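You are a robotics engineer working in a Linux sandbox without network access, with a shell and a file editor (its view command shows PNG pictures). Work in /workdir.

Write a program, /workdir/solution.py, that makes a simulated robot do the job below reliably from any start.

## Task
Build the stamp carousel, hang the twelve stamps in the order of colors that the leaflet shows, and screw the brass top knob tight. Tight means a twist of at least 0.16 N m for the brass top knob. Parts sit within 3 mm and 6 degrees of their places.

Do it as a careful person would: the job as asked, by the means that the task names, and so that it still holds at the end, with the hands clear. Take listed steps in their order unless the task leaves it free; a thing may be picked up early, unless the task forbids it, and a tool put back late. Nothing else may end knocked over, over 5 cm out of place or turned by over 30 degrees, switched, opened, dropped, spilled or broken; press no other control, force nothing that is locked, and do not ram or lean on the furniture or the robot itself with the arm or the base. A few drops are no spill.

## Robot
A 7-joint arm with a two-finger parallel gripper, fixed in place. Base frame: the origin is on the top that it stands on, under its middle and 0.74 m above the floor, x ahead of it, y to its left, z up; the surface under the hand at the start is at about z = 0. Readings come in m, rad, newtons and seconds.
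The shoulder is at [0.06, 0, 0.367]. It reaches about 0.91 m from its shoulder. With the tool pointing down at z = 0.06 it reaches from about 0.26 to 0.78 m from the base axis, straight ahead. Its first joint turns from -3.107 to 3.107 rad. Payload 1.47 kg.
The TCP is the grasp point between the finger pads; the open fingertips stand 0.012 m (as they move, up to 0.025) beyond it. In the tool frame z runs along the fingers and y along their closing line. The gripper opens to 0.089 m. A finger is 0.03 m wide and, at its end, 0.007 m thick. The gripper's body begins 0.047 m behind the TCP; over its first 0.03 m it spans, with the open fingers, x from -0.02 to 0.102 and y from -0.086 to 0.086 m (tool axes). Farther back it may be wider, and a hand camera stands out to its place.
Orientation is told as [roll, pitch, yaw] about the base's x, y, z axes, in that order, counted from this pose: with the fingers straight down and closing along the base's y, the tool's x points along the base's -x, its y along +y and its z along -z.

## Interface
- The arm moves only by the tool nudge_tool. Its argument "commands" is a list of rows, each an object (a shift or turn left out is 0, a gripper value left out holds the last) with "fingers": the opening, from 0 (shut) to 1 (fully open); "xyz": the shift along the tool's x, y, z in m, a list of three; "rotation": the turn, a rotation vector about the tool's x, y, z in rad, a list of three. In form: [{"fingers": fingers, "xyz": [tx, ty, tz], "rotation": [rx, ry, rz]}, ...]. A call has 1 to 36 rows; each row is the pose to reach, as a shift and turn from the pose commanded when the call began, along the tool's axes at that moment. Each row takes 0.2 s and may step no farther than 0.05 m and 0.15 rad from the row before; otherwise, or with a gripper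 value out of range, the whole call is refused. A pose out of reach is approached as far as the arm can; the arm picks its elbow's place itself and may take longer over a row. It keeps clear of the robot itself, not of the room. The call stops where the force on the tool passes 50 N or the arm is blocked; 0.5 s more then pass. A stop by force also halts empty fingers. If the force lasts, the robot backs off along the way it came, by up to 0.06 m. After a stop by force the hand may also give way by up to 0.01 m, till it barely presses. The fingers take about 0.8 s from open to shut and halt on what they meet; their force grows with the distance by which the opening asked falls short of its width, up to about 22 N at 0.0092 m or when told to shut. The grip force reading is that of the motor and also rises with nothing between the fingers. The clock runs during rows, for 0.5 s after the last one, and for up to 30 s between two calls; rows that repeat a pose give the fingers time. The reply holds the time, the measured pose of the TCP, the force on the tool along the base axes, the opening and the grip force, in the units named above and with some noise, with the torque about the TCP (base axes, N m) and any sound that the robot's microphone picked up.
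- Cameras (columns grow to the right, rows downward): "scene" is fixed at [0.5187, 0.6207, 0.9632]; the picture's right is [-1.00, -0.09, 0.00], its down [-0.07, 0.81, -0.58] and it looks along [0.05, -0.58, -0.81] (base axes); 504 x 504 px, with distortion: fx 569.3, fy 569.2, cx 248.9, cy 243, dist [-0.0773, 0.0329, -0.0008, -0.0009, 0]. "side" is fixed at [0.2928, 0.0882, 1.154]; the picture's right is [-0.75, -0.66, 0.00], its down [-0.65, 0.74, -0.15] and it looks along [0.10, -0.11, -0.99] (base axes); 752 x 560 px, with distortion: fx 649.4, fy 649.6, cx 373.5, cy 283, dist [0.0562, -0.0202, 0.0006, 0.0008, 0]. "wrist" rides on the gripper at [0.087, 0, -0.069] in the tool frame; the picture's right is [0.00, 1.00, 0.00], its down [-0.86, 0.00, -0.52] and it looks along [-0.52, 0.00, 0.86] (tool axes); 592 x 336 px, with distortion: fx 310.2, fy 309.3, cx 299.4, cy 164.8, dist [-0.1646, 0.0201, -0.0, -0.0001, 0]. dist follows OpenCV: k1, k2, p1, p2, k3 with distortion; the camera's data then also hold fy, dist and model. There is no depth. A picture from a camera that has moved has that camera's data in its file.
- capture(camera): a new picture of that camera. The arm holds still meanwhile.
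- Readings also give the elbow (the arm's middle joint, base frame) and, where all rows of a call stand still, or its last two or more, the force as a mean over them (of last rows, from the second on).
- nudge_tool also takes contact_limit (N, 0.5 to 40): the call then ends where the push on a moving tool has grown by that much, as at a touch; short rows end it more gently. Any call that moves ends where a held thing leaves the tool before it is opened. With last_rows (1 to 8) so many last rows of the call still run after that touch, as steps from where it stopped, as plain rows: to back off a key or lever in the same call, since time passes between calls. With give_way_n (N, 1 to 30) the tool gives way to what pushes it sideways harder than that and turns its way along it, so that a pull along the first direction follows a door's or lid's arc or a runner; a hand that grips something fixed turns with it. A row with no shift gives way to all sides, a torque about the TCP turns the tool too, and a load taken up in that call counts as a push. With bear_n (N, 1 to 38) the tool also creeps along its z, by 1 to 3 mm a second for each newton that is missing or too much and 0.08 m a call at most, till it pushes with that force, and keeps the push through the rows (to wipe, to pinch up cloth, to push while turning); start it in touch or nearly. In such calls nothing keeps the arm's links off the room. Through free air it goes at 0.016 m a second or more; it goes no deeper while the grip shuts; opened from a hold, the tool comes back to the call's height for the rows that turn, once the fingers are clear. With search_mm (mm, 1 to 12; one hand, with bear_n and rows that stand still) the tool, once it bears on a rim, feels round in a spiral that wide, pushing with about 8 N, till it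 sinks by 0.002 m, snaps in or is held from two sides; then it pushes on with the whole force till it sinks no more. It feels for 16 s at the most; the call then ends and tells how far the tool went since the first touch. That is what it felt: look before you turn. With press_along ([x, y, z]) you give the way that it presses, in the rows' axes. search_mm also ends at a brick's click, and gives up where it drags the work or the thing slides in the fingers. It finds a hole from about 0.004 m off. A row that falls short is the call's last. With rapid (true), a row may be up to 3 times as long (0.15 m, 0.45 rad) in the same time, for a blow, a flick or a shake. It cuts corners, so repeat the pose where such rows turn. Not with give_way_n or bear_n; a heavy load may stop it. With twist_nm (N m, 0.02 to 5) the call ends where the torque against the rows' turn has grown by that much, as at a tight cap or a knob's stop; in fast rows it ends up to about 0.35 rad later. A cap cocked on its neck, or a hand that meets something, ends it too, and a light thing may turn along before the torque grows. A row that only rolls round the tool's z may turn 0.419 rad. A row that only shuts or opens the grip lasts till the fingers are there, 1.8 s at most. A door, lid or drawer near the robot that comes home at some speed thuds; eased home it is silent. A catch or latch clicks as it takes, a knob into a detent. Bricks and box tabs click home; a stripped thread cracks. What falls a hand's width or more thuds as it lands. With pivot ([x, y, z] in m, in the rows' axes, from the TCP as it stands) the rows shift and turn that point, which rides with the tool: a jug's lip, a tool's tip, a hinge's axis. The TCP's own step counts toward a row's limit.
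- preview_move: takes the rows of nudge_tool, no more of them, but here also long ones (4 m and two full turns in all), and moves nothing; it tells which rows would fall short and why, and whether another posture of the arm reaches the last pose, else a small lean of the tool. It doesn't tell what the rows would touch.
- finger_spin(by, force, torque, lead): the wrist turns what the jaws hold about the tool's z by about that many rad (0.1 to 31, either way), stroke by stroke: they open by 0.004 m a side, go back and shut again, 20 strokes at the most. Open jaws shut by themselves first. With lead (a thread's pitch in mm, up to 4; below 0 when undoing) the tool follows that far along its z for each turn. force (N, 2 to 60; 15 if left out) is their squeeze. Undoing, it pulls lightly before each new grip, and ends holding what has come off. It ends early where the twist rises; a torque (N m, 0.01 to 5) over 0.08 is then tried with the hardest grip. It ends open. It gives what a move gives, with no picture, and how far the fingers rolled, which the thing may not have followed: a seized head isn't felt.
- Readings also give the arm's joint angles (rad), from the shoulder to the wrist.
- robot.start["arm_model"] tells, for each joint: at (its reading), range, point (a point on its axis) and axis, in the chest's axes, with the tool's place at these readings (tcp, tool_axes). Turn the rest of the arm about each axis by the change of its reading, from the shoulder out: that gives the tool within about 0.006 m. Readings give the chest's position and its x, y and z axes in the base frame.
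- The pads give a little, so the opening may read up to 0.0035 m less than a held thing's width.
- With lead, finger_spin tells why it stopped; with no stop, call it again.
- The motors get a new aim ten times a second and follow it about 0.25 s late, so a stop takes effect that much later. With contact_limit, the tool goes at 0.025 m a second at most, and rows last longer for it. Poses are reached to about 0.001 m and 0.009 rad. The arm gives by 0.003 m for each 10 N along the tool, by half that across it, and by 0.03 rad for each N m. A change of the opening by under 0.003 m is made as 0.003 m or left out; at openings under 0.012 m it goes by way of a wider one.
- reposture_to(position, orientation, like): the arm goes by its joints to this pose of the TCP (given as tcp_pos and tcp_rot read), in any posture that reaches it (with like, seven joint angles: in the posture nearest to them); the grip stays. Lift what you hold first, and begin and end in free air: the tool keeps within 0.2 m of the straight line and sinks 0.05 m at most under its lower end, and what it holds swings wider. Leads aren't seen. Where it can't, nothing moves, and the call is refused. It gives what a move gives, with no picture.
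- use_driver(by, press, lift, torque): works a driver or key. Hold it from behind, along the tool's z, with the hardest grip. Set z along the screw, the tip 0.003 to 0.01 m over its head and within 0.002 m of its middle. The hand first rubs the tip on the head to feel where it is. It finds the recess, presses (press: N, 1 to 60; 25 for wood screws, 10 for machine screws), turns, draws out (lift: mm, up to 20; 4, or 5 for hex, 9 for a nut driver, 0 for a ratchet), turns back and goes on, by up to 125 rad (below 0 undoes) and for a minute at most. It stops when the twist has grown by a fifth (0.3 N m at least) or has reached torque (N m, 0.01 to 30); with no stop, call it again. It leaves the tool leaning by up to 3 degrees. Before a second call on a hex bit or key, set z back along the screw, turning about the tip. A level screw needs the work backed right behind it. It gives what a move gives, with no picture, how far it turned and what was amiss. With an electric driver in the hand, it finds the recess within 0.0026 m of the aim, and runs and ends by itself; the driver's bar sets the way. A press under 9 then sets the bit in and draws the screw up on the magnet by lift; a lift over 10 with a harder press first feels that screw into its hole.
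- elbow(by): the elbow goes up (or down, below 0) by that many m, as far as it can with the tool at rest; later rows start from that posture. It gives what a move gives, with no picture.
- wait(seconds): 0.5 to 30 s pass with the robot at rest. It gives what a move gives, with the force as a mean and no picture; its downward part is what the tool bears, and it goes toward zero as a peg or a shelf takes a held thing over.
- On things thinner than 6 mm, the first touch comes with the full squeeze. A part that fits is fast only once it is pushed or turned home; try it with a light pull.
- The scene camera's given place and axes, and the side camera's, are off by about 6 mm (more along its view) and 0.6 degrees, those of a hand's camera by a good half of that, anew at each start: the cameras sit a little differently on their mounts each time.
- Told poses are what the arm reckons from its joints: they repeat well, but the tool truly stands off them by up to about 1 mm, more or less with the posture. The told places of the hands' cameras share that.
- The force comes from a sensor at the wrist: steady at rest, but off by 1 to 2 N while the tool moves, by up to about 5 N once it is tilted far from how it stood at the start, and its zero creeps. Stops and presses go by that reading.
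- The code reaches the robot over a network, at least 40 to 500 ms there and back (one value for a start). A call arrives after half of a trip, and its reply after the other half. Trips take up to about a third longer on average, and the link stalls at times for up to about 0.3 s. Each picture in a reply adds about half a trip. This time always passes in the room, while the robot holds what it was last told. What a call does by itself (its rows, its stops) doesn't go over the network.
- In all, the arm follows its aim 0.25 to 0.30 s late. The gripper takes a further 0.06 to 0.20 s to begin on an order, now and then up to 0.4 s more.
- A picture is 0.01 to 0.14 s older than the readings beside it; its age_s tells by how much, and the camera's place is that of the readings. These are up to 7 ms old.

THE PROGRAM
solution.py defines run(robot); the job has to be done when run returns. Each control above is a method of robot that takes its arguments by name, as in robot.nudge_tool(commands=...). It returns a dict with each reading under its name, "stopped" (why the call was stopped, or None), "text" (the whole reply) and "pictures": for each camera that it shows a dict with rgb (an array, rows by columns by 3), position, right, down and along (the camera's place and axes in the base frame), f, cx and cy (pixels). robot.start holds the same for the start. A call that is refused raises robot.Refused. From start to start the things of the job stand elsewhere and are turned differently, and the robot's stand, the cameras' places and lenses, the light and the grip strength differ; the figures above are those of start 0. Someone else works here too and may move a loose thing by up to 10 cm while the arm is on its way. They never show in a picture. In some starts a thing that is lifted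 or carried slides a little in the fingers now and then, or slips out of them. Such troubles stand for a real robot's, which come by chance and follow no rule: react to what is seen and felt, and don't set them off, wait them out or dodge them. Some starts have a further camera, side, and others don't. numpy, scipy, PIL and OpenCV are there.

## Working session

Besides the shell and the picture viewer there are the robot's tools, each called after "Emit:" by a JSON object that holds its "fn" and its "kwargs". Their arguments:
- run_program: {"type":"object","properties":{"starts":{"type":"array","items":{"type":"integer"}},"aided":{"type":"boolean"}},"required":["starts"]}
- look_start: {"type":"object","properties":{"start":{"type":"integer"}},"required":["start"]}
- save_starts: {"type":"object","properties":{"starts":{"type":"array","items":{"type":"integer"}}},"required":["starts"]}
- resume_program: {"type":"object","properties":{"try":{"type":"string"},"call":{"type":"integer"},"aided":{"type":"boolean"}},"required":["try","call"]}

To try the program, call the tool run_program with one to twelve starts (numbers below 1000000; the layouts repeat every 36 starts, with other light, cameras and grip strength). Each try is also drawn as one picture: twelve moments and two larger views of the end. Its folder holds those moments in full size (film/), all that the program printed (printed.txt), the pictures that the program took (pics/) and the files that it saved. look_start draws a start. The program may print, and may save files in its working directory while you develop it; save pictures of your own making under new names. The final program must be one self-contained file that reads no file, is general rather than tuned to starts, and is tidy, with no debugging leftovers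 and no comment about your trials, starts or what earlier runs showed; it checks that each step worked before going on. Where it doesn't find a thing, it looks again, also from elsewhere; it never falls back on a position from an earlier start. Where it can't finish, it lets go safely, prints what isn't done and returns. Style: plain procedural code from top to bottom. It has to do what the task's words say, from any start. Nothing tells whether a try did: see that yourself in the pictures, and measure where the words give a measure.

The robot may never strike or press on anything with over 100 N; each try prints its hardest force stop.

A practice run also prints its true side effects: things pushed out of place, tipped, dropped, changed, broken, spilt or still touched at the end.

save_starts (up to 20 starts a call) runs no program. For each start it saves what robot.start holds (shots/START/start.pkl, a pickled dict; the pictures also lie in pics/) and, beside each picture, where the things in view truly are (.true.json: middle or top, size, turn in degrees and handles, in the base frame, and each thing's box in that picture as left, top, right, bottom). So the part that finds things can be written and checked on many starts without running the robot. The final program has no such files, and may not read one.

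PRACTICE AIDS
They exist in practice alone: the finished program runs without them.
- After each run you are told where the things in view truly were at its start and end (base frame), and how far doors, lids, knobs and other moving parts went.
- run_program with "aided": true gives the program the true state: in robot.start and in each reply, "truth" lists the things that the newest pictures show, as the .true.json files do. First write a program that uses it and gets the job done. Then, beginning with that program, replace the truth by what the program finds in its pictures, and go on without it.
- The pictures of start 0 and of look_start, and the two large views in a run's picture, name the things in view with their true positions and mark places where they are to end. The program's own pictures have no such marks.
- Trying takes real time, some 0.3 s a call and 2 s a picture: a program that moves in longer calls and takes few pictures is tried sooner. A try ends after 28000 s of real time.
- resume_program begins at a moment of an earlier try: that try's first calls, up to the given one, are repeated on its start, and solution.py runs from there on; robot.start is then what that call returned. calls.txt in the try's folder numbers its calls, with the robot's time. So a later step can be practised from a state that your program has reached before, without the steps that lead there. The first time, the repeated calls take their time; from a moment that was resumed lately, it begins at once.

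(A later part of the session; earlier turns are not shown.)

```bash
cd /workdir && cat src/f_room.py src/g_looking.py
```

```text
# ---------------------------------------------------------------- keeping clear of things

SHOULDER = np.array([0.06, 0.0, 0.367])
ABOVE_LOOSE_THINGS = 0.06
# No camera shows what hangs over the table, so the hand stays as low as the job allows.
HIGHEST_HAND = 0.36


# The edges of the plate that the arm stands on.
ROBOT_PLATE = np.vstack([box_corners([0.138], np.linspace(-0.128, 0.22, 60), [0.07, 0.085, 0.1]),
                         box_corners(np.linspace(-0.135, 0.138, 46), [-0.128, 0.22], [0.07, 0.085, 0.1])])


def hand_blocks(opening):
    """The hand as blocks in the tool frame, each from its lowest to its highest corner; the fingers come first."""
    tip, inner = fingertip(opening), opening / 2
    finger = np.array([[(-0.015, inner, tip - 0.010), (0.015, inner + 0.009, tip)],
                       [(-0.015, inner, tip - 0.045), (0.015, inner + 0.014, tip - 0.008)],
                       [(-0.016, inner, tip - 0.060), (0.016, inner + 0.028, tip - 0.037)],
                       [(-0.020, inner, -0.077), (0.020, 0.055 + 0.35 * opening, tip - 0.05)]])
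    body = np.array([[(-0.022, -0.05, -0.077), (0.022, 0.05, -0.047)], [(-0.03, -0.05, -0.11), (0.03, 0.05, -0.077)],
                     [(-0.04, -0.05, -0.17), (0.04, 0.05, -0.11)], [(-0.057, -0.016, -0.122), (-0.03, 0.016, -0.085)],
                     [(0.06, -0.023, -0.10), (0.102, 0.023, -0.067)], [(0.03, -0.023, -0.13), (0.112, 0.023, -0.085)],
                     [(-0.05, -0.05, -0.21), (0.05, 0.05, -0.17)], [(-0.085, -0.085, -0.31), (0.085, 0.085, -0.21)]])
    return np.vstack([np.stack([finger, np.sort(finger * (1, -1, 1), 1)], 1).reshape(-1, 2, 3), body])


def hand_corners(p, R, blocks):
    return p + np.where(box_corners(*[(0, 1)] * 3)[None], blocks[:, 1:], blocks[:, :1]).reshape(-1, 3) @ R.T


def things_at(*places):
    return [thing for thing in state['things'] if thing['where'] in places]


def in_sight():
    """Everything that is known to stand on the table."""
    return things_at('table', 'stand', 'rack') + [state['stand']] * (state['stand'] is not None)


def cloud(things):
    return np.vstack([thing['p'] + SURFACES[thing['kind']] @ thing['R'].T for thing in things] + [np.zeros((0, 3))])


def obstacles(but=()):
    things = in_sight() + [state['leaflet']] * (state['leaflet'] is not None)
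    return np.vstack([cloud([thing for thing in things if not any(thing is other for other in but)]), ROBOT_PLATE])


def wrist_at(p, R):
    return p - 0.247 * R[:, 2]


def room_to_forearm(p, R, points):
    """The gap between points and the wrist and forearm, with the elbow up."""
    wrist = wrist_at(p, R)
    reach = wrist - 0.07 * heading(azimuth(wrist)) - SHOULDER
    length = np.clip(np.linalg.norm(reach), 0.1, 0.645)
    slope = np.arctan2(reach[2], np.hypot(reach[0], reach[1])) + np.arccos((0.298 ** 2 + length ** 2 - 0.351 ** 2) / (0.596 * length))
    forearm = SHOULDER + 0.298 * (np.cos(slope) * heading(azimuth(wrist)) + np.sin(slope) * UP) - wrist
    tall = points[points[:, 2] > wrist[2] - 0.15] - wrist
    share = np.clip(tall @ forearm / (forearm @ forearm), 0, 0.7)
    return np.min(np.linalg.norm(tall - np.outer(share, forearm), axis=1) - 0.09, initial=0.1)


def room(p, R, opening, points, held=None):
    """The gap between points and the arm at a pose, with what it holds; at most 0.1."""
    local = (points - p) @ R
    local = local[np.all((local > (-0.2, -0.2, -0.36)) & (local < (0.2, 0.2, 0.16)), 1)]
    gaps = [room_to_forearm(p, R, points)]
    if len(local):
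        gaps += [np.sqrt((np.maximum(np.maximum(low - local, local - high), 0) ** 2).sum(1).min()) for low, high in hand_blocks(opening)]
        if held is not None:
            own = (local - middle_of(held)) @ held['R']
            gaps.append(np.hypot(np.maximum(np.hypot(own[:, 0], own[:, 1]) - RADII[held['kind']], 0),
                                 np.maximum(np.abs(own[:, 2]) - HEIGHTS[held['kind']] / 2, 0)).min())
    return min(gaps)


def room_to_walls(p, R, opening):
    """The gap between the hand and the table, or the walls that may stand right behind the leaflet and at its far end."""
    corners = hand_corners(p, R, hand_blocks(opening)[4:])
    gaps = [corners[:, 2].min() - 0.006]
    leaflet = state['leaflet']
    if leaflet is not None:
        local = (corners - leaflet['p']) @ leaflet['R']
        away = -np.sign((state['stand']['p'] - leaflet['p']) @ leaflet['R'][:, 0])
        gaps += [0.165 - local[:, 1].max(), 0.235 - (away * local[:, 0]).max()]
    return min(gaps)


def within_reach(p, R):
    wrist = wrist_at(p, R) - SHOULDER
    along = wrist @ R[:, 2]
    return (np.hypot(along, np.linalg.norm(wrist - along * R[:, 2]) - 0.076) < 0.638 and np.hypot(wrist[0], wrist[1]) > 0.215
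            and p[2] < HIGHEST_HAND + 0.001 and 0.7 - 2 * np.pi < to_arm(p, R)[3] < -0.28
            and all(np.linalg.norm(wrist_at(p, R) - place) > 0.05 for place in state['blocked']))


def cramp(p, R):
    """By how much the wrist is so near the shoulder that the elbow has to swing out."""
    wrist = wrist_at(p, R)
    return max(0.215 + 0.35 * (wrist[2] - 0.33) - radius_of(wrist), 0.175 - np.hypot(radius_of(wrist) - 0.076, wrist[2] - SHOULDER[2]), 0)


def best_plan(plans, points, held=None):
    """The plan with the best mix of a low cost and room for the arm; None if none can be carried out.

    A plan has a 'cost', the 'poses' that it goes through and the fingers' 'opening'."""
    best, lowest = None, np.inf
    for plan in sorted(plans, key=lambda plan: plan['cost']):
        if plan['cost'] < lowest and all(within_reach(*pose) for pose in plan['poses']):
            gap = min(min(room(*pose, plan['opening'], points, held), room_to_walls(*pose, plan['opening'])) for pose in plan['poses'])
            total = plan['cost'] + 0.03 / np.clip(gap, 0.001, 0.03) - 1 + 50 * max(cramp(*pose) for pose in plan['poses'])
            if gap > 0.002 and total < lowest:
                best, lowest = dict(plan, room=gap), total
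    return best


def lowest_point(p, R, opening, held):
    heights = hand_corners(p, R, hand_blocks(opening))[:, 2]
    if held is not None:
        heights = np.r_[heights, p[2] + cloud([held]) @ R[2]]
    return heights.min()


def restore_posture(robot):
    """Brings the elbow back over the line from the shoulder to the hand."""
    for _ in range(2):
        c = here_in_arm()
        try:
            note(robot.reposture_to(position=state['reply']['tcp_pos'], orientation=state['reply']['tcp_rot'],
                                    like=[float(c[0]), -0.2, 0.0, 2.3, 0.0, 1.0, float(np.clip(-np.pi - c[3], -3, 3))]))
            break
        except robot.Refused:
            note(robot.elbow(by=0.3))
    check_grip()


def route(p, R, opening, floor):
    """Stations in arm terms from here to a pose, raised as far as it takes to pass over what is in the way."""
    held, points = holding(), obstacles()
    stations = np.linspace(here_in_arm(), to_arm(p, R), 13)
    for c in stations:
        c[2] += max(floor + 0.02 - lowest_point(*from_arm(c), opening, held), 0)
        while c[2] < HIGHEST_HAND and room(*from_arm(c), opening, points, held) < 0.025:
            c[2] = min(c[2] + 0.015, HIGHEST_HAND)
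    heights = np.max([np.r_[stations[1:, 2], 0], stations[:, 2], np.r_[0, stations[:-1, 2]]], 0)
    stations[:, 2] = np.minimum(np.maximum.accumulate(heights), np.maximum.accumulate(heights[::-1])[::-1])
    return stations


def travel(robot, p, R, opening=None):
    """Takes the hand to a pose: up, round the arm's axis and down."""
    widest = max(state['reply']['gripper_width'], opening or 0)
    floor = ABOVE_LOOSE_THINGS if state['stand'] is not None and state['stand']['where'] == 'table' else ROD_TOP
    step = 0.042 if holding() is None else 0.032
    for attempt in range(3):
        stations = route(p, R, widest, floor)
        if abs(state['reply']['joint angles'][2]) > 0.7 or attempt > 0:
            line(robot, from_arm(stations[0])[0] + min(0.025, HIGHEST_HAND - stations[0, 2]) * UP)
            restore_posture(robot)
            stations = route(p, R, widest, floor)
        here, first, last = (state['p'], state['R']), from_arm(stations[0]), from_arm(stations[-1])
        poses = straight(here, first, step) * bool(first[0][2] > here[0][2] + 0.002) + through(stations, step)
        if follow(robot, poses + straight(last, (p, R), step) * bool(last[0][2] > p[2] + 0.0005), opening):
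            return
        if state['reply']['stopped']:
            break
    state['blocked'] = state['blocked'][-2:] + [wrist_at(p, R)]
    if state['reply']['stopped']:
        raise Trouble(f"the arm was stopped on its way: {state['reply']['stopped']}")
    raise OutOfReach("the arm can't get to where it has to be")


# ---------------------------------------------------------------- looking round

def screened(target, eye):
    """How far what is on the rod reaches into the line of sight to a place on the table."""
    crossings = [(thing, target + (eye - target) * (thing['p'][2] - target[2]) / (eye[2] - target[2])) for thing in things_at('stand')]
    return sum(max(RADII[thing['kind']] + 0.05 - np.linalg.norm(crossing - thing['p']), 0) for thing, crossing in crossings if target[2] < 0.06)


def look_at(robot, target, yaw, slant=0.5, distance=0.31, earlier=()):
    """A picture of a place, as nearly towards the yaw as there is room for and apart from earlier views; None if there is no room."""
    held = holding()
    # A held rack hides the middle of the picture, so the place is then seen past its side.
    sides = (-0.85, 0.85) if held is not None and held['kind'] in RACKS else (0,)
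    plans = [{'cost': abs(change) + 8 * farther + abs(flatter), 'opening': FULL_OPENING,
              'poses': [aimed(target + side * (distance + farther) * heading(yaw + change + np.pi / 2), yaw + change, slant + flatter, distance + farther)]}
             for change in np.arange(-12, 12) * np.pi / 12 for farther in (0, 0.05, 0.12) for flatter in (0, 0.25, 0.5) for side in sides]
    for plan in plans:
        p, R = plan['poses'][0]
        eye = p + R @ state['told']['p']
        nearness = sum(max(0.11 - np.linalg.norm(eye - camera_of(view)[0]), 0) for view in earlier)
        plan['cost'] += 0.5 * np.linalg.norm(p - state['p']) + 30 * nearness + 40 * screened(target, eye)
    plan = best_plan([plan for plan in plans if cramp(*plan['poses'][0]) == 0], obstacles(), held)
    if plan is None:
        return None
    try:
        travel(robot, *plan['poses'][0], FULL_OPENING if held is None else None)
    except OutOfReach:
        return None
    return look(robot)


def look_twice(robot, target, rolls=(-1.1, -2.5), **options):
    """Pictures of a place from two sides."""
    views = []
    for roll in sorted(rolls, key=lambda roll: abs(roll - here_in_arm()[3])):
        view = look_at(robot, target, azimuth(target) + roll, earlier=views, **options)
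        views += [] if view is None else [view]
    return views


def arrange():
    """Puts what is on the carousel where the stand and the racks' turns say that it is."""
    for thing in things_at('stand'):
        thing['p'] = state['stand']['p'] * (1, 1, 0) + thing['seat'] * UP
    for stamp in things_at('rack'):
        stamp.update(p=hanging_place(stamp['rack'], slot_angle(stamp)), R=np.eye(3))


def slot_angle(stamp):
    return yaw_of(stamp['rack']) + stamp['slot'] * pitch_of(stamp['rack']['kind'])


def hanging_place(rack, angle):
    return rack['p'] + RACKS[rack['kind']][3] * heading(angle) + (DISC - HEAD_UNDERSIDE) * UP


def carried():
    return [in_world(held) for held in things_at('hand')]


def carousel():
    """The stand with all that is on it, as one body."""
    return together(state['stand'], things_at('stand', 'rack'))


def find_stand(robot, attempt):
    """Looks for the stand round its last place, farther with each attempt; tells whether it is found."""
    stand = state['stand']
    stand['where'] = 'lost'
    views = look_twice(robot, stand['p'] + 0.08 * UP, (-0.1 - attempt, -1.5 - attempt), distance=0.33)
    turns = np.arange(-np.pi, np.pi, np.pi / 24) if things_at('rack') else np.arange(-3, 3) * np.pi / 24 if things_at('stand') else (0.0,)
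    found = candidates(views, carousel(), 0.08 + 0.04 * attempt, 0.006, 4, turns, others=carried())
    fit(views, found, FLAT_TURNING, carried(), reaches=(6, 4, 3, 2, 1.5))
    best = max(found, key=lambda thing: thing['match'])
    if best['match'] > 0.45:
        for thing in things_at('stand'):
            thing['R'] = best['R'] @ stand['R'].T @ thing['R']
        stand.update(p=best['p'], where='table')
        arrange()
    return stand['where'] == 'table'


def measure_rod(robot, views=None):
    """Takes the stand's place from two near pictures of its rod, and gives them; finds the stand first if it has gone."""
    stand = state['stand']
    for attempt in range(4):
        if (attempt > 0 or stand['where'] == 'lost') and not find_stand(robot, attempt):
            continue
        if attempt > 0 or views is None:
            views = look_twice(robot, stand['p'] + 0.17 * UP, distance=0.23)
        found = settle(views, carousel(), carried(), 0.008)
        if found['match'] > 0.45:
            stand['p'] = found['p']
            arrange()
            fit(views, [stand], FLAT, things_at('stand', 'rack') + carried(), reaches=(3, 2, 1.5, 1.5))
            state['rod seen'] = found['match'], stand['match'], stand['p'] - found['p'], stand['p']
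            arrange()
            return views
    raise Trouble("the stand can't be found")


def has_stayed(view):
    """Whether a view shows the stand where it is believed to be."""
    found = settle([view], carousel(), carried(), 0.003)
    state['stand seen'] = found['match'], found['p'] - state['stand']['p']
    return found['match'] > 0.4 and np.linalg.norm(found['p'] - state['stand']['p']) < 0.003


def likely_stands(views, place, span):
    """Places within the arm's working range where the views seem to show the stand, best first."""
    found = candidates(views, make_thing('stand', place), span, 0.008, 8)
    return [stand for stand in found if 0.22 < radius_of(stand['p']) < 0.68] or found


def look_round(robot):
    """Finds the stand and the leaflet, and gives four pictures, all round, from over the stand."""
    pictures = robot.start['pictures']
    views = [fixed_view(pictures[name]) for name in pictures if name != 'wrist']
    views.append(hand_view(pictures['wrist'], state['told'], state['mount'], state['reply']['gripper_width']))
    line(robot, [*state['p'][:2], HIGHEST_HAND])
    place = likely_stands(views, [0.35, 0, 0], 0.55)[0]['p']
    for attempt in range(4):
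        views = []
        for roll in np.radians([-45, -135, -225, -315])[::(-1) ** attempt]:
            travel(robot, place + HIGHEST_HAND * UP, posture(azimuth(place) + roll, 0.17 + 0.05 * attempt), FULL_OPENING)
            views.append(look(robot))
        stand = likely_stands(views[1:], place, 0.4)[0]
        calibrate(views[1:], [stand])
        if is_seen(stand):
            place = stand['p']
            state['leaflet'] = find_leaflet(views, place)
            if state['leaflet'] is not None:
                state['stand'] = dict(stand, where='table')
                return views
        state['mount'].update(state['told'])
    raise Trouble("the stand and the leaflet can't be found")


STOCK = {'large rack': 1, 'small rack': 1, 'dish': 1, 'stamp': 12, 'long sleeve': 2, 'knob': 1, 'short sleeve': 1}


def take_stock(views, kinds):
    """Notes all loose parts of these kinds that the views show."""
    state['things'] = []
    for kind in kinds:
        found = discover(views, kind, state['stand']['p'], 0.55, STOCK[kind], in_sight())
        state['things'] += [dict(thing, name=kind, where='table') for thing in found if is_on_the_table(thing['p'])]


def is_on_the_table(place, overhang=0.15):
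    """Whether a place lies between the leaflet and the robot, give or take an overhang, and not in the robot's foot."""
    leaflet = state['leaflet']
    x, y, _ = (place - leaflet['p']) @ leaflet['R']
    front = (ARM_AXIS - leaflet['p']) @ leaflet['R'][:, 1]
    return front - overhang < y < (0 if abs(x) < 0.2 else 0.17) and radius_of(place) > 0.11


def survey(robot):
    """Finds all parts, and where the hand camera truly sits."""
    wide = look_round(robot)
    take_stock(wide, ('large rack', 'small rack', 'dish', 'stamp'))
    groups = [[thing['p'] for thing in state['things'] if (thing['kind'] == 'stamp') == stamps] for stamps in (False, True)]
    near = []
    for group, rolls in zip(groups, ((-5.5, -1.1), (-1.5, -2.8))):
        if group:
            near += look_twice(robot, np.mean(group, 0), rolls)
    rod = measure_rod(robot)
    calibrate(wide + near + rod, [state['stand']] + [thing for thing in state['things'] if thing['kind'] != 'dish'])
    state['mount']['slack'] = 6
    fit(rod, [state['stand']], FLAT)
    fit(wide + near + rod, [state['leaflet']], FLAT_TURNING)
    take_stock(wide + near, STOCK)
    for thing in state['things']:
        if thing['kind'] == 'stamp':
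            thing['colour'] = head_colour(near + rod, thing)
    state['things'] = [thing for thing in state['things'] if thing.get('colour', 0) is not None]
    for kind, count in STOCK.items():
        for _ in range(count - sum(thing['kind'] == kind for thing in state['things'])):
            state['things'].append(dict(make_thing(kind, state['stand']['p']), name=kind, where='lost'))
            hunt(robot, state['things'][-1])
    state['homes'] = [dict(thing) for thing in state['things']]


def read_leaflet(robot):
    """Gives each stamp the rack and the slot that the leaflet's drawing from above shows for its colour."""
    leaflet = state['leaflet']
    stamps = [thing for thing in state['things'] if thing['kind'] == 'stamp']
    heads = np.array([stamp['colour'] for stamp in stamps])
    for aside, distance in ((-0.9, 0.25), (-0.5, 0.3), (-1.2, 0.28)):
        view = look_at(robot, on_sheet(leaflet, *np.array(PLAN_PLACE)), yaw_of(leaflet) + np.pi / 2 + aside, 0.62, distance)
        picture = None if view is None else plan_picture(view, leaflet)
        if picture is not None:
            dots = plan_colours(picture)
            gaps = colour_gaps(dots - dots.mean(0), heads - heads.mean(0))
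            places, order = linear_sum_assignment(gaps ** 2)
            if gaps[places, order].max() < 0.45:
                for place, k in zip(places, order):
                    rack = part('large rack' if place < 8 else 'small rack')
                    stamps[k].update(rack=rack, slot=place % 8, name=f"stamp for slot {place % 8 + 1} of the {rack['name']}")
                return
    raise Trouble("the order of the colours can't be read")


def part(kind):
    return next(thing for thing in state['things'] if thing['kind'] == kind and (kind in RACKS or thing['where'] != 'stand'))


def recognise(views, found, wanted):
    """The part that a stray is: the wanted one or, by its colour, another stamp that has gone; None if it is like none."""
    if found['kind'] != 'stamp':
        return wanted
    colour = head_colour(views, found, in_sight())
    if colour is None:
        return None
    wanted.setdefault('colour', colour)
    gone = [thing for thing in things_at('lost', 'table') if 'colour' in thing
            and (thing['where'] == 'lost' or not is_seen(settle(views, thing, in_sight())))]
    gaps = colour_gaps([colour], [thing['colour'] for thing in gone])[0]
    state['colour seen'] = gaps.min(), gone[np.argmin(gaps)]['name']
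    return gone[np.argmin(gaps)] if gaps.min() < found['match'] - 0.15 else None


def hunt(robot, thing):
    """Looks for a part that isn't where it was, standing or fallen: first there, then farther and farther round."""
    thing['where'] = 'lost'
    last, tried = middle_of(thing) * (1, 1, 0), []
    rings = [(0, 1), (0.2, 6), (0.42, 10), (0.65, 14)]
    for place in [last + radius * heading(2 * np.pi * k / count) for radius, count in rings for k in range(count)]:
        at_hand = radius_of(place) < 0.9 and abs(wrap(azimuth(place) - azimuth(state['stand']['p']))) < 1.5
        if np.any(place != last) and not (at_hand and is_on_the_table(place, 0.05)):
            continue
        guesses = [guess for view in look_twice(robot, place, distance=0.34) for guess in spot_strays(view, thing['kind'], place, in_sight())]
        for guess in sorted(guesses, key=lambda guess: -guess['match'])[:4]:
            if not is_on_the_table(guess['p']) or sum(gap_across(guess, other) < 0.02 for other in tried) >= 1 + (guess['match'] > 0.55):
                continue
            close = look_twice(robot, middle_of(guess), ((-1.1, -2.5), (-0.4, -3.4))[len(tried) % 2], distance=0.24)
            tried.append(guess)
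            found = pin_down(close, guess, in_sight()) if len(close) == 2 else None
            state['stray %d seen' % len(tried)] = (guess, guess['match']) + (() if found is None else (found, found['match'], found['R'][:, 2]))
            owner = None if found is None else recognise(close, found, thing)
            if owner is not None:
                owner.update(p=found['p'], R=found['R'], where='table')
            if owner is thing:
                return
    raise Trouble(f"the {thing['name']} can't be found")
```

```bash
cd /workdir && sed -n 1,330p src/h_handling.py
```

```text
# ---------------------------------------------------------------- picking up and putting down

def lean_of(held):
    """The lean of the hand at which a held part is upright."""
    return np.arctan2(-held['R'][0, 2], -held['R'][2, 2])


def carrying_pose(held, place, yaw):
    """The tool pose at which a held part stands upright at a place."""
    R = posture(yaw, lean_of(held))
    return place - R @ held['p'], R


def in_tool(thing, p, R):
    """A part as the fingers hold it when they shut at a tool pose: they centre it between them."""
    own_p, own_R = R.T @ (thing['p'] - p), R.T @ thing['R']
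    square_up = np.cross(own_R[:, 2], own_R[:, 2] * (1, 0, 1))
    return dict(thing, p=own_p * (1, 0, 1), R=turn(square_up) @ own_R)


def grasp_pose(thing, yaw, lean):
    """The tool pose at which the fingers take a part as deeply as they may."""
    width, _, lowest, _ = GRIPS[thing['kind']]
    R = posture(yaw, lean)
    if is_upright(thing):
        across = 0.0 if thing['kind'] == 'long sleeve' else 0.013 * lean
        grip = thing['p'] + lowest * thing['R'][:, 2]
    else:
        across = np.clip(0.015 * lean, -0.012, 0.012)
        grip = thing['p'] + (0.045 if thing['kind'] == 'stamp' else 0.55 * HEIGHTS[thing['kind']]) * thing['R'][:, 2]
        grip[2] = max(grip[2] - width / 2, 0) + 0.002
    return grip + (0.015 - abs(across)) * abs(np.sin(lean)) * UP - R @ (across, 0, fingertip(width)), R


def suits(held, spare=0.0):
    """Whether a part can go to its place as it is held, with so much lean to spare."""
    lean = lean_of(held)
    if abs(lean) > 0.9 - spare:
        return False
    p, R = carrying_pose(held, held.get('seat', 0) * UP, 0)
    width, _, lowest, _ = GRIPS[held['kind']]
    fingertips = hand_corners(p, R, hand_blocks(width)[:2])[:, 2].min() - held.get('seat', 0)
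    if held['kind'] == 'stamp':
        return spare - 0.05 < lean < 0.55 - spare and HEAD_UNDERSIDE + 0.0005 < fingertips < 0.05
    return fingertips > min(lowest, 0.004) - 0.002 and room(p, R, width, SURFACES['stand']) > 0.0015 + 0.02 * spare


def end_for_end(sleeve):
    return dict(sleeve, p=sleeve['p'] + HEIGHTS[sleeve['kind']] * sleeve['R'][:, 2], R=sleeve['R'] * (1, -1, -1))


def grasps(thing):
    """Ways to take a part; those cost least that suit its place, then those that let it be stood up."""
    width, opening, _, best_lean = GRIPS[thing['kind']]
    yaws, leans = azimuth(thing['p']) - np.arange(0.3, 5.6, 0.15), best_lean + 0.05 * np.arange(-32, 20)
    if not is_upright(thing):
        leans, opening = np.arange(-0.95, 0.9, 0.1), width + 0.012
    if abs(thing['R'][2, 2]) < 0.93:
        yaws = np.arctan2(thing['R'][1, 2], thing['R'][0, 2]) + np.array([0, np.pi])[:, None] + np.array([-0.2, 0, 0.2])
    plans = []
    for lean in leans[np.abs(leans) < 0.96]:
        for k, yaw in enumerate(np.ravel(yaws)):
            p, R = grasp_pose(thing, yaw, lean)
            if k == 0 or thing['R'][2, 2] < 0.9999:
                held = in_tool(thing, p, R)
                unfit = (2 * abs(lean_of(held) - best_lean) + 6 * (not suits(held, 0.08)) + 6 * (abs(lean_of(held)) > 0.95)
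                         + 5 * abs(thing['R'][:, 2] @ R[:, 1]))
            plans.append({'cost': unfit + 0.3 * abs(wrap(yaw - azimuth(p) + 1.6)), 'yaw': yaw, 'lean': lean, 'opening': opening,
                          'thing': thing, 'poses': [(p - back * R[:, 2], R) for back in (0, 0.035, 0.075)]})
    return plans


def plan_grasp(thing, refused=()):
    """The best way to take a part, but for those near the refused ones; None if there is no room for any."""
    plans = grasps(thing) + (grasps(end_for_end(thing)) if 'sleeve' in thing['kind'] and not is_upright(thing) else [])
    plan = best_plan([plan for plan in plans if all(abs(wrap(plan['yaw'] - other['yaw'])) + abs(plan['lean'] - other['lean']) > 0.25
                                                    for other in refused)], obstacles(but=[thing]))
    if plan is not None:
        thing.update(plan['thing'])
    return plan


def is_itself(view, found, thing):
    """Whether a part found at a thing's place is that thing."""
    if not is_seen(found):
        return False
    colour = head_colour([view], found, [other for other in in_sight() if other is not thing]) if thing['kind'] == 'stamp' else None
    return colour is None or colour_gaps([colour], [thing['colour']])[0, 0] < 0.45


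def grip(robot, thing, p, R):
    """Shuts the fingers on a part at a tool pose; tells whether they hold it."""
    width, opening = GRIPS[thing['kind']][0], state['reply']['gripper_width']
    line(robot, p, R, step=0.005, contact_limit=4)
    # Beside a fallen part, a finger may land on a tray's rim and still reach below the part's middle.
    if np.linalg.norm(state['p'] - p) < (0.004 if is_upright(thing) else 0.008) and abs(set_fingers(robot, 0) - width) < 0.004:
        thing.update(in_tool(thing, state['p'], state['R']), where='hand')
        return True
    set_fingers(robot, opening)
    line(robot, state['p'] - 0.06 * R[:, 2])
    return False


def pick(robot, thing):
    """Picks a part up from the table, wherever it is by now; tells whether there was room for that."""
    refused = []
    for _ in range(6):
        before, sought = dict(thing), thing['where'] == 'lost'
        if sought:
            hunt(robot, thing)
        plan = plan_grasp(thing, refused)
        if plan is None:
            return False
        travel(robot, *plan['poses'][-1], plan['opening'])
        view = look(robot)
        found = settle([view], thing, in_sight(), 0.012)
        state['part seen'] = found['match'], view['tool_R'].T @ (found['p'] - thing['p'])
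        if is_itself(view, found, thing):
            thing.update(R=found['R'], p=thing['p'] if is_upright(thing) and gap_across(found, thing) < 0.004 else found['p'])
        elif not (sought and gap_across(before, thing) < 0.004):
            thing['where'] = 'lost'
            continue
        if grip(robot, thing, *grasp_pose(thing, plan['yaw'], plan['lean'])):
            lift(robot)
            return True
        refused.append(plan)
        thing['where'] = 'lost'
    raise Trouble(f"the {thing['name']} can't be picked up")


def lift(robot):
    """Lifts what is held off the table; next to the robot's own plate, the hand draws back as it rises."""
    p, R = state['p'], state['R']
    if min(room(p + rise * UP, R, state['reply']['gripper_width'], ROBOT_PLATE, holding()) for rise in (0.02, 0.04, 0.07)) < 0.01:
        line(robot, p + 0.004 * UP - 0.02 * R[:, 2], step=0.004, contact_limit=12)
        line(robot, state['p'] + 0.02 * UP + 0.025 * heading(np.arctan2(-R[1, 2], -R[0, 2])), step=0.008, contact_limit=12)
    follow(robot, straight((state['p'], R), (state['p'] + 0.014 * UP, R), 0.007)
           + straight((state['p'] + 0.014 * UP, R), (state['p'] + 0.065 * UP, R), 0.02))


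def release(robot, where):
    """Opens the fingers and draws them back along their length."""
    held = holding()
    held.update(in_world(held), where=where)
    set_fingers(robot, GRIPS[held['kind']][0] + 0.011)
    follow(robot, straight((state['p'], state['R']), (state['p'] - 0.02 * state['R'][:, 2], state['R']), 0.008)
           + straight((state['p'] - 0.02 * state['R'][:, 2], state['R']), (state['p'] - 0.06 * state['R'][:, 2], state['R']), 0.02))


def resting_pose(held, spot, yaw, lean):
    """The tool pose at which a held part touches the table, its middle over a spot."""
    R = posture(yaw, lean)
    return spot - (R @ middle_of(held)) * (1, 1, 0) - (cloud([held]) @ R[2]).min() * UP, R


def flat_spots(size):
    """Places with level ground for a part of a size: where the racks lay, and the bare table round the stand."""
    spots = []
    for home in state['homes']:
        spare = RADII[home['kind']] - size
        if home['kind'] in RACKS and spare >= 0:
            spots += [home['p'] + spare * heading(azimuth(home['p']) + np.pi + aside) for aside in (-1.6, -0.5, 0.5, 1.6)]
    for radius in (0.13 + size, 0.19 + size):
        for angle in np.arange(0, 2 * np.pi, 0.3):
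            spot = state['stand']['p'] * (1, 1, 0) + radius * heading(angle)
            if is_on_the_table(spot, 0) and all(np.linalg.norm(spot - home['p']) > RADII[home['kind']] + size + 0.05 for home in state['homes']):
                spots.append(spot)
    return spots


def put_down(robot):
    """Stands the held part on a free spot, or else lays it there so that it can be taken more handily."""
    held, points = holding(), obstacles()
    upright, size, plans = lean_of(held), max(RADII[held['kind']], HEIGHTS[held['kind']] / 2), []
    leans = [upright] + [upright - np.sign(upright) * ON_ITS_SIDE[kind][0] for kind in ON_ITS_SIDE if kind == held['kind']]
    for spot in flat_spots(size):
        gap = np.linalg.norm((points - spot)[:, :2], axis=1).min() - size
        for roll in np.arange(0.4, 5.6, 0.3) if gap > 0.02 else ():
            yaw = azimuth(spot) - roll
            for lean in [lean for lean in leans if abs(lean) < 1.05]:
                p, R = resting_pose(held, spot, yaw, lean)
                poses = [(p, R), (p + 0.03 * UP, R), (p - 0.06 * R[:, 2], R)]
                if lean != upright:
                    steep = posture(yaw + np.pi * (upright < 0), -0.95)
                    poses += [(spot + 0.015 * UP - back * steep[:, 2], steep) for back in (0.02, 0.095)]
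                plans.append({'cost': 0.1 / min(gap, 0.07) + 4 * abs(radius_of(spot) - 0.42) + 0.3 * abs(roll - 1.6) + 8 * (lean != upright),
                              'opening': GRIPS[held['kind']][1], 'poses': poses})
    plan = best_plan(plans, points)
    if plan is None:
        raise Trouble(f"there is no room to put the {held['name']} down")
    p, R = plan['poses'][0]
    travel(robot, p + 0.03 * UP, R)
    line(robot, p - 0.012 * UP, R, step=0.004, contact_limit=2.5)
    height = p[2] + R[2] @ held['p']
    release(robot, 'table')
    held['p'][2] = height
    if is_upright(held):
        held['R'] = turn(UP * yaw_of(held))


def part_in_the_way(thing):
    """The loose part nearest to a thing that there is room to take."""
    grip_place = dict(thing, p=thing['p'] + 0.3 * HEIGHTS[thing['kind']] * thing['R'][:, 2])
    for other in sorted(things_at('table'), key=lambda other: gap_across(other, grip_place) - RADII[other['kind']]):
        if other is not thing and gap_across(other, grip_place) < 0.1 + RADII[other['kind']] and plan_grasp(other) is not None:
            return other
    raise Trouble(f"there is no room to take the {thing['name']}")


def fetch(robot, thing):
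    """Gets a part into the fingers as its place needs it, setting aside what is in the way and taking a new grip if need be."""
    for _ in range(9):
        if thing['where'] == 'hand' and suits(thing):
            return
        if holding() is not None:
            put_down(robot)
        if not pick(robot, thing):
            pick(robot, part_in_the_way(thing))
    raise Trouble(f"the {thing['name']} can't be gripped as its place needs")


# ---------------------------------------------------------------- threading parts onto the rod

def on_rod(held, height, yaw):
    return carrying_pose(held, state['stand']['p'] * (1, 1, 0) + height * UP, yaw)


def held_height():
    return in_world(holding())['p'][2]


def is_by_the_rod(thing, distance):
    return np.linalg.norm((thing['p'] - state['stand']['p'])[:2]) < distance


def threading_yaw(held):
    plans = []
    for roll in np.arange(0.4, 5.6, 0.2):
        yaw = azimuth(state['stand']['p']) - roll
        p, R = on_rod(held, held['seat'], yaw)
        plans.append({'cost': 0.5 * abs(roll - 1.4), 'yaw': yaw, 'opening': GRIPS[held['kind']][0] + 0.011,
                      'poses': [(p, R), (p - 0.06 * R[:, 2], R), on_rod(held, ROD_TOP + 0.03, yaw)]})
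    plan = best_plan(plans, obstacles(but=things_at('stand') + [state['stand']]))
    if plan is None:
        raise Trouble(f"there is no room to put the {held['name']} on the rod")
    return plan['yaw']


def steer(robot, p, R):
    """Goes to a pose, more closely than one move does."""
    for _ in range(3):
        line(robot, p, R, step=0.01)
        if np.linalg.norm((state['p'] - p)[:2]) < 0.0007:
            return


def lower_to_seat(robot, seat):
    """Lowers the held part along the rod, easing it on where it binds; tells whether it came to rest."""
    unloaded, seated, stuck = np.array(state['reply']['contact_force']), min(seat + 0.004, ROD_TOP - 0.0043), False
    for _ in range(8):
        if line(robot, state['p'] - (held_height() - seat + 0.01) * UP, step=0.005, contact_limit=4):
            return False
        before = held_height()
        if before < seated:
            break
        search = {'search_mm': 4} if stuck else {}
        note(robot.nudge_tool(commands=[{}] * (1 if search else 25), bear_n=6, press_along=[float(v) for v in -state['R'][2]], **search))
        check_grip()
        stuck = held_height() > before - 0.002
        if (stuck and search) or held_height() < seated or not is_by_the_rod(in_world(holding()), 0.009):
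            break
        push = (np.array(note(robot.wait(seconds=0.5))['contact_force']) - unloaded) * (1, 1, 0)
        line(robot, state['p'] + np.clip(0.0003 * push, -0.0012, 0.0012))
    return True


def thread(robot, thing):
    """Slides a part down the rod to its seat, and keeps hold of it."""
    fetch(robot, thing)
    stand = state['stand']
    view = look_at(robot, stand['p'] + 0.11 * UP, azimuth(stand['p']) - 1.4, 1.0, 0.27)
    if view is None or not has_stayed(view):
        measure_rod(robot)
    yaw = threading_yaw(thing)
    travel(robot, *on_rod(thing, ROD_TOP + 0.02, yaw))
    steer(robot, *on_rod(thing, ROD_TOP + 0.01, yaw))
    rests = lower_to_seat(robot, thing['seat'])
    state['seat seen'] = held_height() - thing['seat'], in_world(thing)['p'] - stand['p']
    if not (rests and is_by_the_rod(in_world(thing), 0.009) and held_height() < min(thing['seat'] + 0.015, ROD_TOP - 0.0015)):
        line(robot, state['p'] + (ROD_TOP + 0.03 - held_height()) * UP, step=0.005, contact_limit=15)
        put_down(robot)
        measure_rod(robot)
        raise Trouble(f"the {thing['name']} didn't go down to its seat")


def is_on_its_seat(robot, thing):
    """Whether a part that left the fingers by the rod is on its seat; if so, that is noted."""
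    if thing['where'] != 'lost' or not is_by_the_rod(thing, 0.02):
        return False
    seated = make_thing(thing['kind'], state['stand']['p'] * (1, 1, 0) + thing['seat'] * UP)
    for rolls in ((-1.1, -2.5), (-0.4, -1.8)):
        views = look_twice(robot, state['stand']['p'] + 0.17 * UP, rolls, distance=0.23)
        found = settle(views, seated, things_at('stand', 'rack'), 0.008)
        state['on seat seen'] = found['match'], found['p'] - seated['p']
        if found['match'] > 0.42:
            thing.update(where='stand', R=found['R'])
            arrange()
            measure_rod(robot, views)
            return True
    return False


def mount(robot, thing):
    """Puts a part on the rod and lets go of it, unless it has slid there by itself."""
    if thing['where'] == 'stand' or is_on_its_seat(robot, thing):
        return
    thread(robot, thing)
    release(robot, 'lost')
    if not is_on_its_seat(robot, thing):
        raise Trouble(f"the {thing['name']} isn't on its seat")


# ---------------------------------------------------------------- hanging the stamps

# How far a stamp's neck moves sideways in its slot before it takes the rack along.
NECK_PLAY = 0.0012
```

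```bash
cd /workdir && sed -n 331,560p src/h_handling.py; cat src/i_run.py
```

```text
def hanging_pose(held, rack, angle, out=0.0, up=0.0):
    """The tool pose at which a held stamp is at its place in a slot at an angle, or so far outside and above it."""
    return carrying_pose(held, hanging_place(rack, angle) + out * heading(angle) + up * UP, angle + np.pi)


def hanging_side(rack, angles, sweep):
    """The best of the angles round the rod for the hand to work at and then swing clockwise by the sweep; None if none will do."""
    stamp = make_thing('stamp', np.zeros(3))
    held = in_tool(stamp, *grasp_pose(stamp, 0, GRIPS['stamp'][3]))
    plans = [{'cost': abs(wrap(angle + np.pi - azimuth(rack['p']) + 0.9)), 'angle': angle, 'opening': 0.035,
              'poses': [hanging_pose(held, rack, angle, 0.037)] + [hanging_pose(held, rack, angle - swing) for swing in np.linspace(0, sweep, 3)]}
             for angle in angles]
    plan = best_plan(plans, obstacles(but=things_at('stand', 'rack') + [state['stand']]))
    return None if plan is None else plan['angle']


def stamps_of(rack):
    return [thing for thing in state['things'] if thing.get('rack') is rack]


def see_turn(view, rack):
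    """Notes how a view shows a rack to be turned, by its slots and its stamps' colours; tells whether it shows it on the rod."""
    count, pitch = RACKS[rack['kind']][0], pitch_of(rack['kind'])
    hung = [stamp for stamp in stamps_of(rack) if stamp['where'] == 'rack']
    others = [thing for thing in in_sight() if thing is not rack and not any(thing is stamp for stamp in hung)] + carried()
    found = settle([view], together(rack, hung), others, 0.006)
    state[rack['kind'] + ' seen'] = found['match'], found['p'] - rack['p'], yaw_of(found), wrap(yaw_of(found) - yaw_of(rack))
    if found['match'] < 0.45 or np.linalg.norm(found['p'] - rack['p']) > 0.003:
        return False
    likeness = np.zeros(count)
    for k in range(count):
        colour = head_colour([view], make_thing('stamp', hanging_place(rack, yaw_of(found) + k * pitch)), others)
        for stamp in hung if colour is not None else ():
            likeness[k - stamp['slot']] += max(0.35 - colour_gaps([colour], [stamp['colour']])[0, 0], -0.25)
    state[rack['kind'] + ' colours seen'] = len(hung), likeness[0], likeness[1:].max()
    slots_on = np.argmax(likeness) if likeness[0] < -0.1 and likeness.max() > 0.15 else 0
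    rack['R'] = turn(UP * (yaw_of(found) + slots_on * pitch))
    arrange()
    return True


def see_rack(robot, rack, angle):
    """Looks down on a rack from one side, notes how the racks are turned, and gives the picture."""
    for attempt in range(3):
        view = look_at(robot, rack['p'] + 0.03 * heading(angle), angle + np.pi + 0.4 * attempt, 0.7, 0.28)
        if view is not None and see_turn(view, rack):
            if rack['kind'] == 'small rack':
                see_turn(view, part('large rack'))
            return view
        measure_rod(robot)
    raise Trouble(f"the {rack['name']} can't be made out on the rod")


def inspect_slot(robot, stamp, side):
    """Looks whether a stamp hangs in its slot, and hangs straight, clear of the studs at the mouth; notes where it is."""
    rack = stamp['rack']
    view = see_rack(robot, rack, side + wrap(slot_angle(stamp) - side) / 2)
    others = [thing for thing in in_sight() if thing is not stamp]
    place, outward = hanging_place(rack, slot_angle(stamp)), heading(slot_angle(stamp))
    heads = [settle([view], make_thing('head', place + out * outward), [t for t in others if t is not rack], 0.005) for out in (0, 0.011)]
    head = max(heads, key=lambda head: head['match'])
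    foot = settle([view], dict(head, kind='foot'), others + [head], 0.006)
    askew = is_seen(foot) and (foot['p'] - head['p']) @ outward > 0.0007
    state['head seen'] = head['match'], turn(-UP * slot_angle(stamp)) @ (head['p'] - place), foot['match'], (foot['p'] - head['p']) @ outward
    stamp.update(p=head['p'], R=head['R'], where='rack' if is_seen(head) else 'lost',
                 checked=is_seen(head) and np.linalg.norm(head['p'] - place) < 0.004 and not askew)


def insert_stamp(robot, stamp, side):
    """Fetches a stamp and slides its neck into its slot from outside."""
    rack = stamp['rack']
    fetch(robot, stamp)
    see_rack(robot, rack, side + wrap(slot_angle(stamp) - side) / 2)
    if stamp_at_hand([stamp], side) is None:
        raise Trouble(f"the {rack['name']} has been turned")
    outside, inside = [hanging_pose(stamp, rack, slot_angle(stamp), out, 0.01) for out in (0.037, 0)]
    travel(robot, *outside)
    line(robot, *inside, step=0.004, contact_limit=3)
    if np.linalg.norm(state['p'] - inside[0]) > 0.006:
        line(robot, *outside, step=0.005)
        put_down(robot)
        raise Trouble(f"the {stamp['name']} didn't go into its slot")


def take_hung_stamp(robot, stamp):
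    p, R = grasp_pose(stamp, slot_angle(stamp) + np.pi, GRIPS['stamp'][3])
    travel(robot, p - 0.05 * R[:, 2], R, GRIPS['stamp'][1])
    if not grip(robot, stamp, p, R):
        raise Trouble(f"the {stamp['name']} can't be gripped in its slot")


def angle_round_rod(place):
    return np.arctan2(*(place - state['stand']['p'])[1::-1])


def seat_stamp(robot, stamp, end):
    """Turns the rack by the held stamp, whose neck is in its slot, to an end angle, and lets the stamp down."""
    rack, start = stamp['rack'], slot_angle(stamp)
    play = np.sign(wrap(end - start)) * NECK_PLAY / RACKS[rack['kind']][3]
    try:
        follow(robot, straight((state['p'], state['R']), hanging_pose(stamp, rack, start, 0, 0.008), 0.004)
               + spaced(lambda s: hanging_pose(stamp, rack, start + s * (wrap(end - start) + play), 0, 0.008), 0.005), contact_limit=8)
        line(robot, *hanging_pose(stamp, rack, angle_round_rod(in_world(stamp)['p']) - play, 0, -0.003), step=0.003, contact_limit=2.5)
        release(robot, 'rack')
    finally:
        rack['R'] = turn(UP * (angle_round_rod((stamp if holding() is None else in_world(stamp))['p']) - stamp['slot'] * pitch_of(rack['kind'])))
        stamp['checked'] = False
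        arrange()


def stamp_at_hand(stamps, side):
    """Of these stamps, the one whose slot is nearest to a side and has room for the hand; None if there is none."""
    for stamp in sorted(stamps, key=lambda stamp: abs(wrap(slot_angle(stamp) - side))):
        if abs(wrap(slot_angle(stamp) - side)) < 1.3 and hanging_side(stamp['rack'], [slot_angle(stamp)], 0) is not None:
            return stamp
    return None


def waiting_stamps(rack):
    return [stamp for stamp in stamps_of(rack) if not stamp.get('checked')]


def misalignment(rack):
    """How far a rack is turned from where the leaflet shows it over the large rack."""
    return wrap(yaw_of(rack) - yaw_of(part('large rack')))


def end_angle(stamp, side):
    """Where to leave a slot: so that the next one comes to the working side, or at last as the leaflet shows it."""
    rack, pitch = stamp['rack'], pitch_of(stamp['rack']['kind'])
    aligned = slot_angle(stamp) - misalignment(rack)
    if all(other is stamp for other in waiting_stamps(rack)):
        if abs(misalignment(rack)) < 0.3 or abs(wrap(aligned - side + pitch / 2)) < pitch / 2 + 0.25:
            return aligned
    return side - pitch


def working_side(rack):
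    side = hanging_side(rack, np.arange(0, 2 * np.pi, 0.1), pitch_of(rack['kind']))
    if side is None:
        raise Trouble(f"there is no room to hang stamps on the {rack['name']}")
    return side


def serve_slot(robot, rack):
    """Hangs the stamp of the slot at hand, or takes hold of it if it hangs there, and turns the rack on by it."""
    side = working_side(rack)
    stamp = stamp_at_hand(waiting_stamps(rack), side) or stamp_at_hand(stamps_of(rack), side)
    if stamp is None:
        raise Trouble(f"no slot of the {rack['name']} can be reached")
    if stamp['where'] == 'rack' or (stamp['where'] == 'lost' and is_by_the_rod(stamp, 0.11)):
        if holding() is not None:
            put_down(robot)
        inspect_slot(robot, stamp, side)
    if stamp['where'] == 'rack':
        take_hung_stamp(robot, stamp)
    else:
        insert_stamp(robot, stamp, side)
    seat_stamp(robot, stamp, end_angle(stamp, side))
    inspect_slot(robot, stamp, side)


def number_slots(robot, rack):
    """Counts an empty rack's slots so that, filled in turn, it ends lined up with the large rack."""
    count, pitch, side = RACKS[rack['kind']][0], pitch_of(rack['kind']), working_side(rack)
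    see_rack(robot, rack, side)
    last = np.argmin(np.abs(wrap(yaw_of(part('large rack')) + np.arange(count) * pitch - side + pitch / 2)))
    first = stamp_at_hand(stamps_of(rack), side)
    if first is not None:
        rack['R'] = turn(UP * (slot_angle(first) - (last + 1) * pitch))


def fill_rack(robot, rack):
    """Hangs a rack's stamps one after the other from the same side, turning the rack on by a slot each time."""
    persist(number_slots, robot, rack)
    for round_number in range(4 * RACKS[rack['kind']][0]):
        persist(serve_slot, robot, rack)
        if not waiting_stamps(rack) and abs(misalignment(rack)) < 0.035 + 0.002 * round_number:
            return
    raise Trouble(f"the stamps don't hang on the {rack['name']} as they should")


# ---------------------------------------------------------------- the knob

TIGHT_KNOB = 0.2163


def see_knob(robot, knob):
    """Notes how high the knob sits on the rod, or that it isn't there."""
    views = look_twice(robot, state['stand']['p'] + 0.21 * UP, slant=0.9, distance=0.22)
    trials = [make_thing('knob', state['stand']['p'] * (1, 1, 0) + height * UP) for height in np.linspace(TIGHT_KNOB, knob['seat'], 4)]
    fit(views, trials, np.array([0.003, 0.003, 0.003, 0, 0, 0]))
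    found = max(trials, key=lambda trial: trial['match'])
    state['knob seen'] = found['match'], found['p'] - state['stand']['p']
    knob.update(p=found['p'], R=found['R'], where='stand' if is_seen(found) else 'lost')


def screw_on(robot, knob):
    """Sets the knob on the rod and turns it down till it is tight."""
    if knob['where'] == 'lost' and is_by_the_rod(knob, 0.02):
        see_knob(robot, knob)
    if knob['where'] == 'stand':
        p, R = grasp_pose(knob, azimuth(knob['p']) - 1.4, 0)
        travel(robot, p + 0.03 * UP, R, GRIPS['knob'][1])
        steer(robot, p, R)
    else:
        thread(robot, knob)
        knob.update(in_world(knob), where='stand')
        if np.linalg.norm((state['p'] - knob['p'])[:2]) > 0.001 or state['R'][2, 2] > -0.9995:
            set_fingers(robot, 0.042)
            on_top = make_thing('knob', [*state['stand']['p'][:2], knob['p'][2]])
            steer(robot, *grasp_pose(on_top, np.arctan2(state['R'][1, 1], state['R'][0, 1]) - np.pi / 2, 0))
    # Weak fingers slip before they reach the higher twist; the lower one is still above what counts as tight.
    for torque in (0.24, 0.24, 0.24, 0.19):
        if note(robot.finger_spin(by=15, force=15, torque=torque, lead=1.25))['stopped']:
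            break
    tight = 'torque' in str(state['reply']['stopped'])
    line(robot, state['p'] + 0.05 * UP)
    see_knob(robot, knob)
    if not tight or knob['where'] != 'stand' or knob['p'][2] > TIGHT_KNOB + 0.003:
        raise Trouble("the knob didn't come tight")


# ---------------------------------------------------------------- the job

def persist(step, robot, *arguments):
    """Carries out a step, starting it anew when something goes wrong on the way."""
    for attempt in range(6):
        try:
            return step(robot, *arguments)
        except (Trouble, robot.Refused) as trouble:
            if attempt == 5:
                raise
            print(f'Trying again: {trouble}.')
            if holding() is None and state['reply']['gripper_width'] < 0.02:
                set_fingers(robot, 0.034)
                line(robot, state['p'] - 0.04 * state['R'][:, 2], step=0.01)


def get_ready(robot):
    survey(robot)
    read_leaflet(robot)


def add(robot, kind, seat):
    """Puts the next part of a kind on the rod."""
    thing = max((t for t in things_at('table', 'lost') if t['kind'] == kind), key=lambda t: radius_of(t['p']))
    thing['seat'] = seat
    persist(screw_on if kind == 'knob' else mount, robot, thing)


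def let_go(robot):
    """Leaves the hand empty and clear of the work."""
    try:
        if holding() is not None:
            put_down(robot)
    except (Trouble, robot.Refused):
        if holding() is not None:
            line(robot, state['p'] - held_height() * UP, step=0.005, contact_limit=3)
            release(robot, 'lost')
    line(robot, [*state['p'][:2], HIGHEST_HAND], contact_limit=10)


def run(robot):
    start_up(robot)
    try:
        persist(get_ready, robot)
        add(robot, 'long sleeve', 0.022)
        add(robot, 'large rack', 0.072)
        fill_rack(robot, part('large rack'))
        add(robot, 'long sleeve', 0.092)
        add(robot, 'small rack', 0.142)
        fill_rack(robot, part('small rack'))
        add(robot, 'short sleeve', 0.162)
        add(robot, 'dish', 0.188)
        add(robot, 'knob', 0.2235)
        print('Done.')
    except (Trouble, robot.Refused) as trouble:
        missing = sorted({thing['kind'] for thing in things_at('table', 'lost', 'hand')})
        print(f"Not done: {trouble}. The knob isn't tight; not in place: {', '.join(missing) or 'nothing else known'}.")
        let_go(robot)
```

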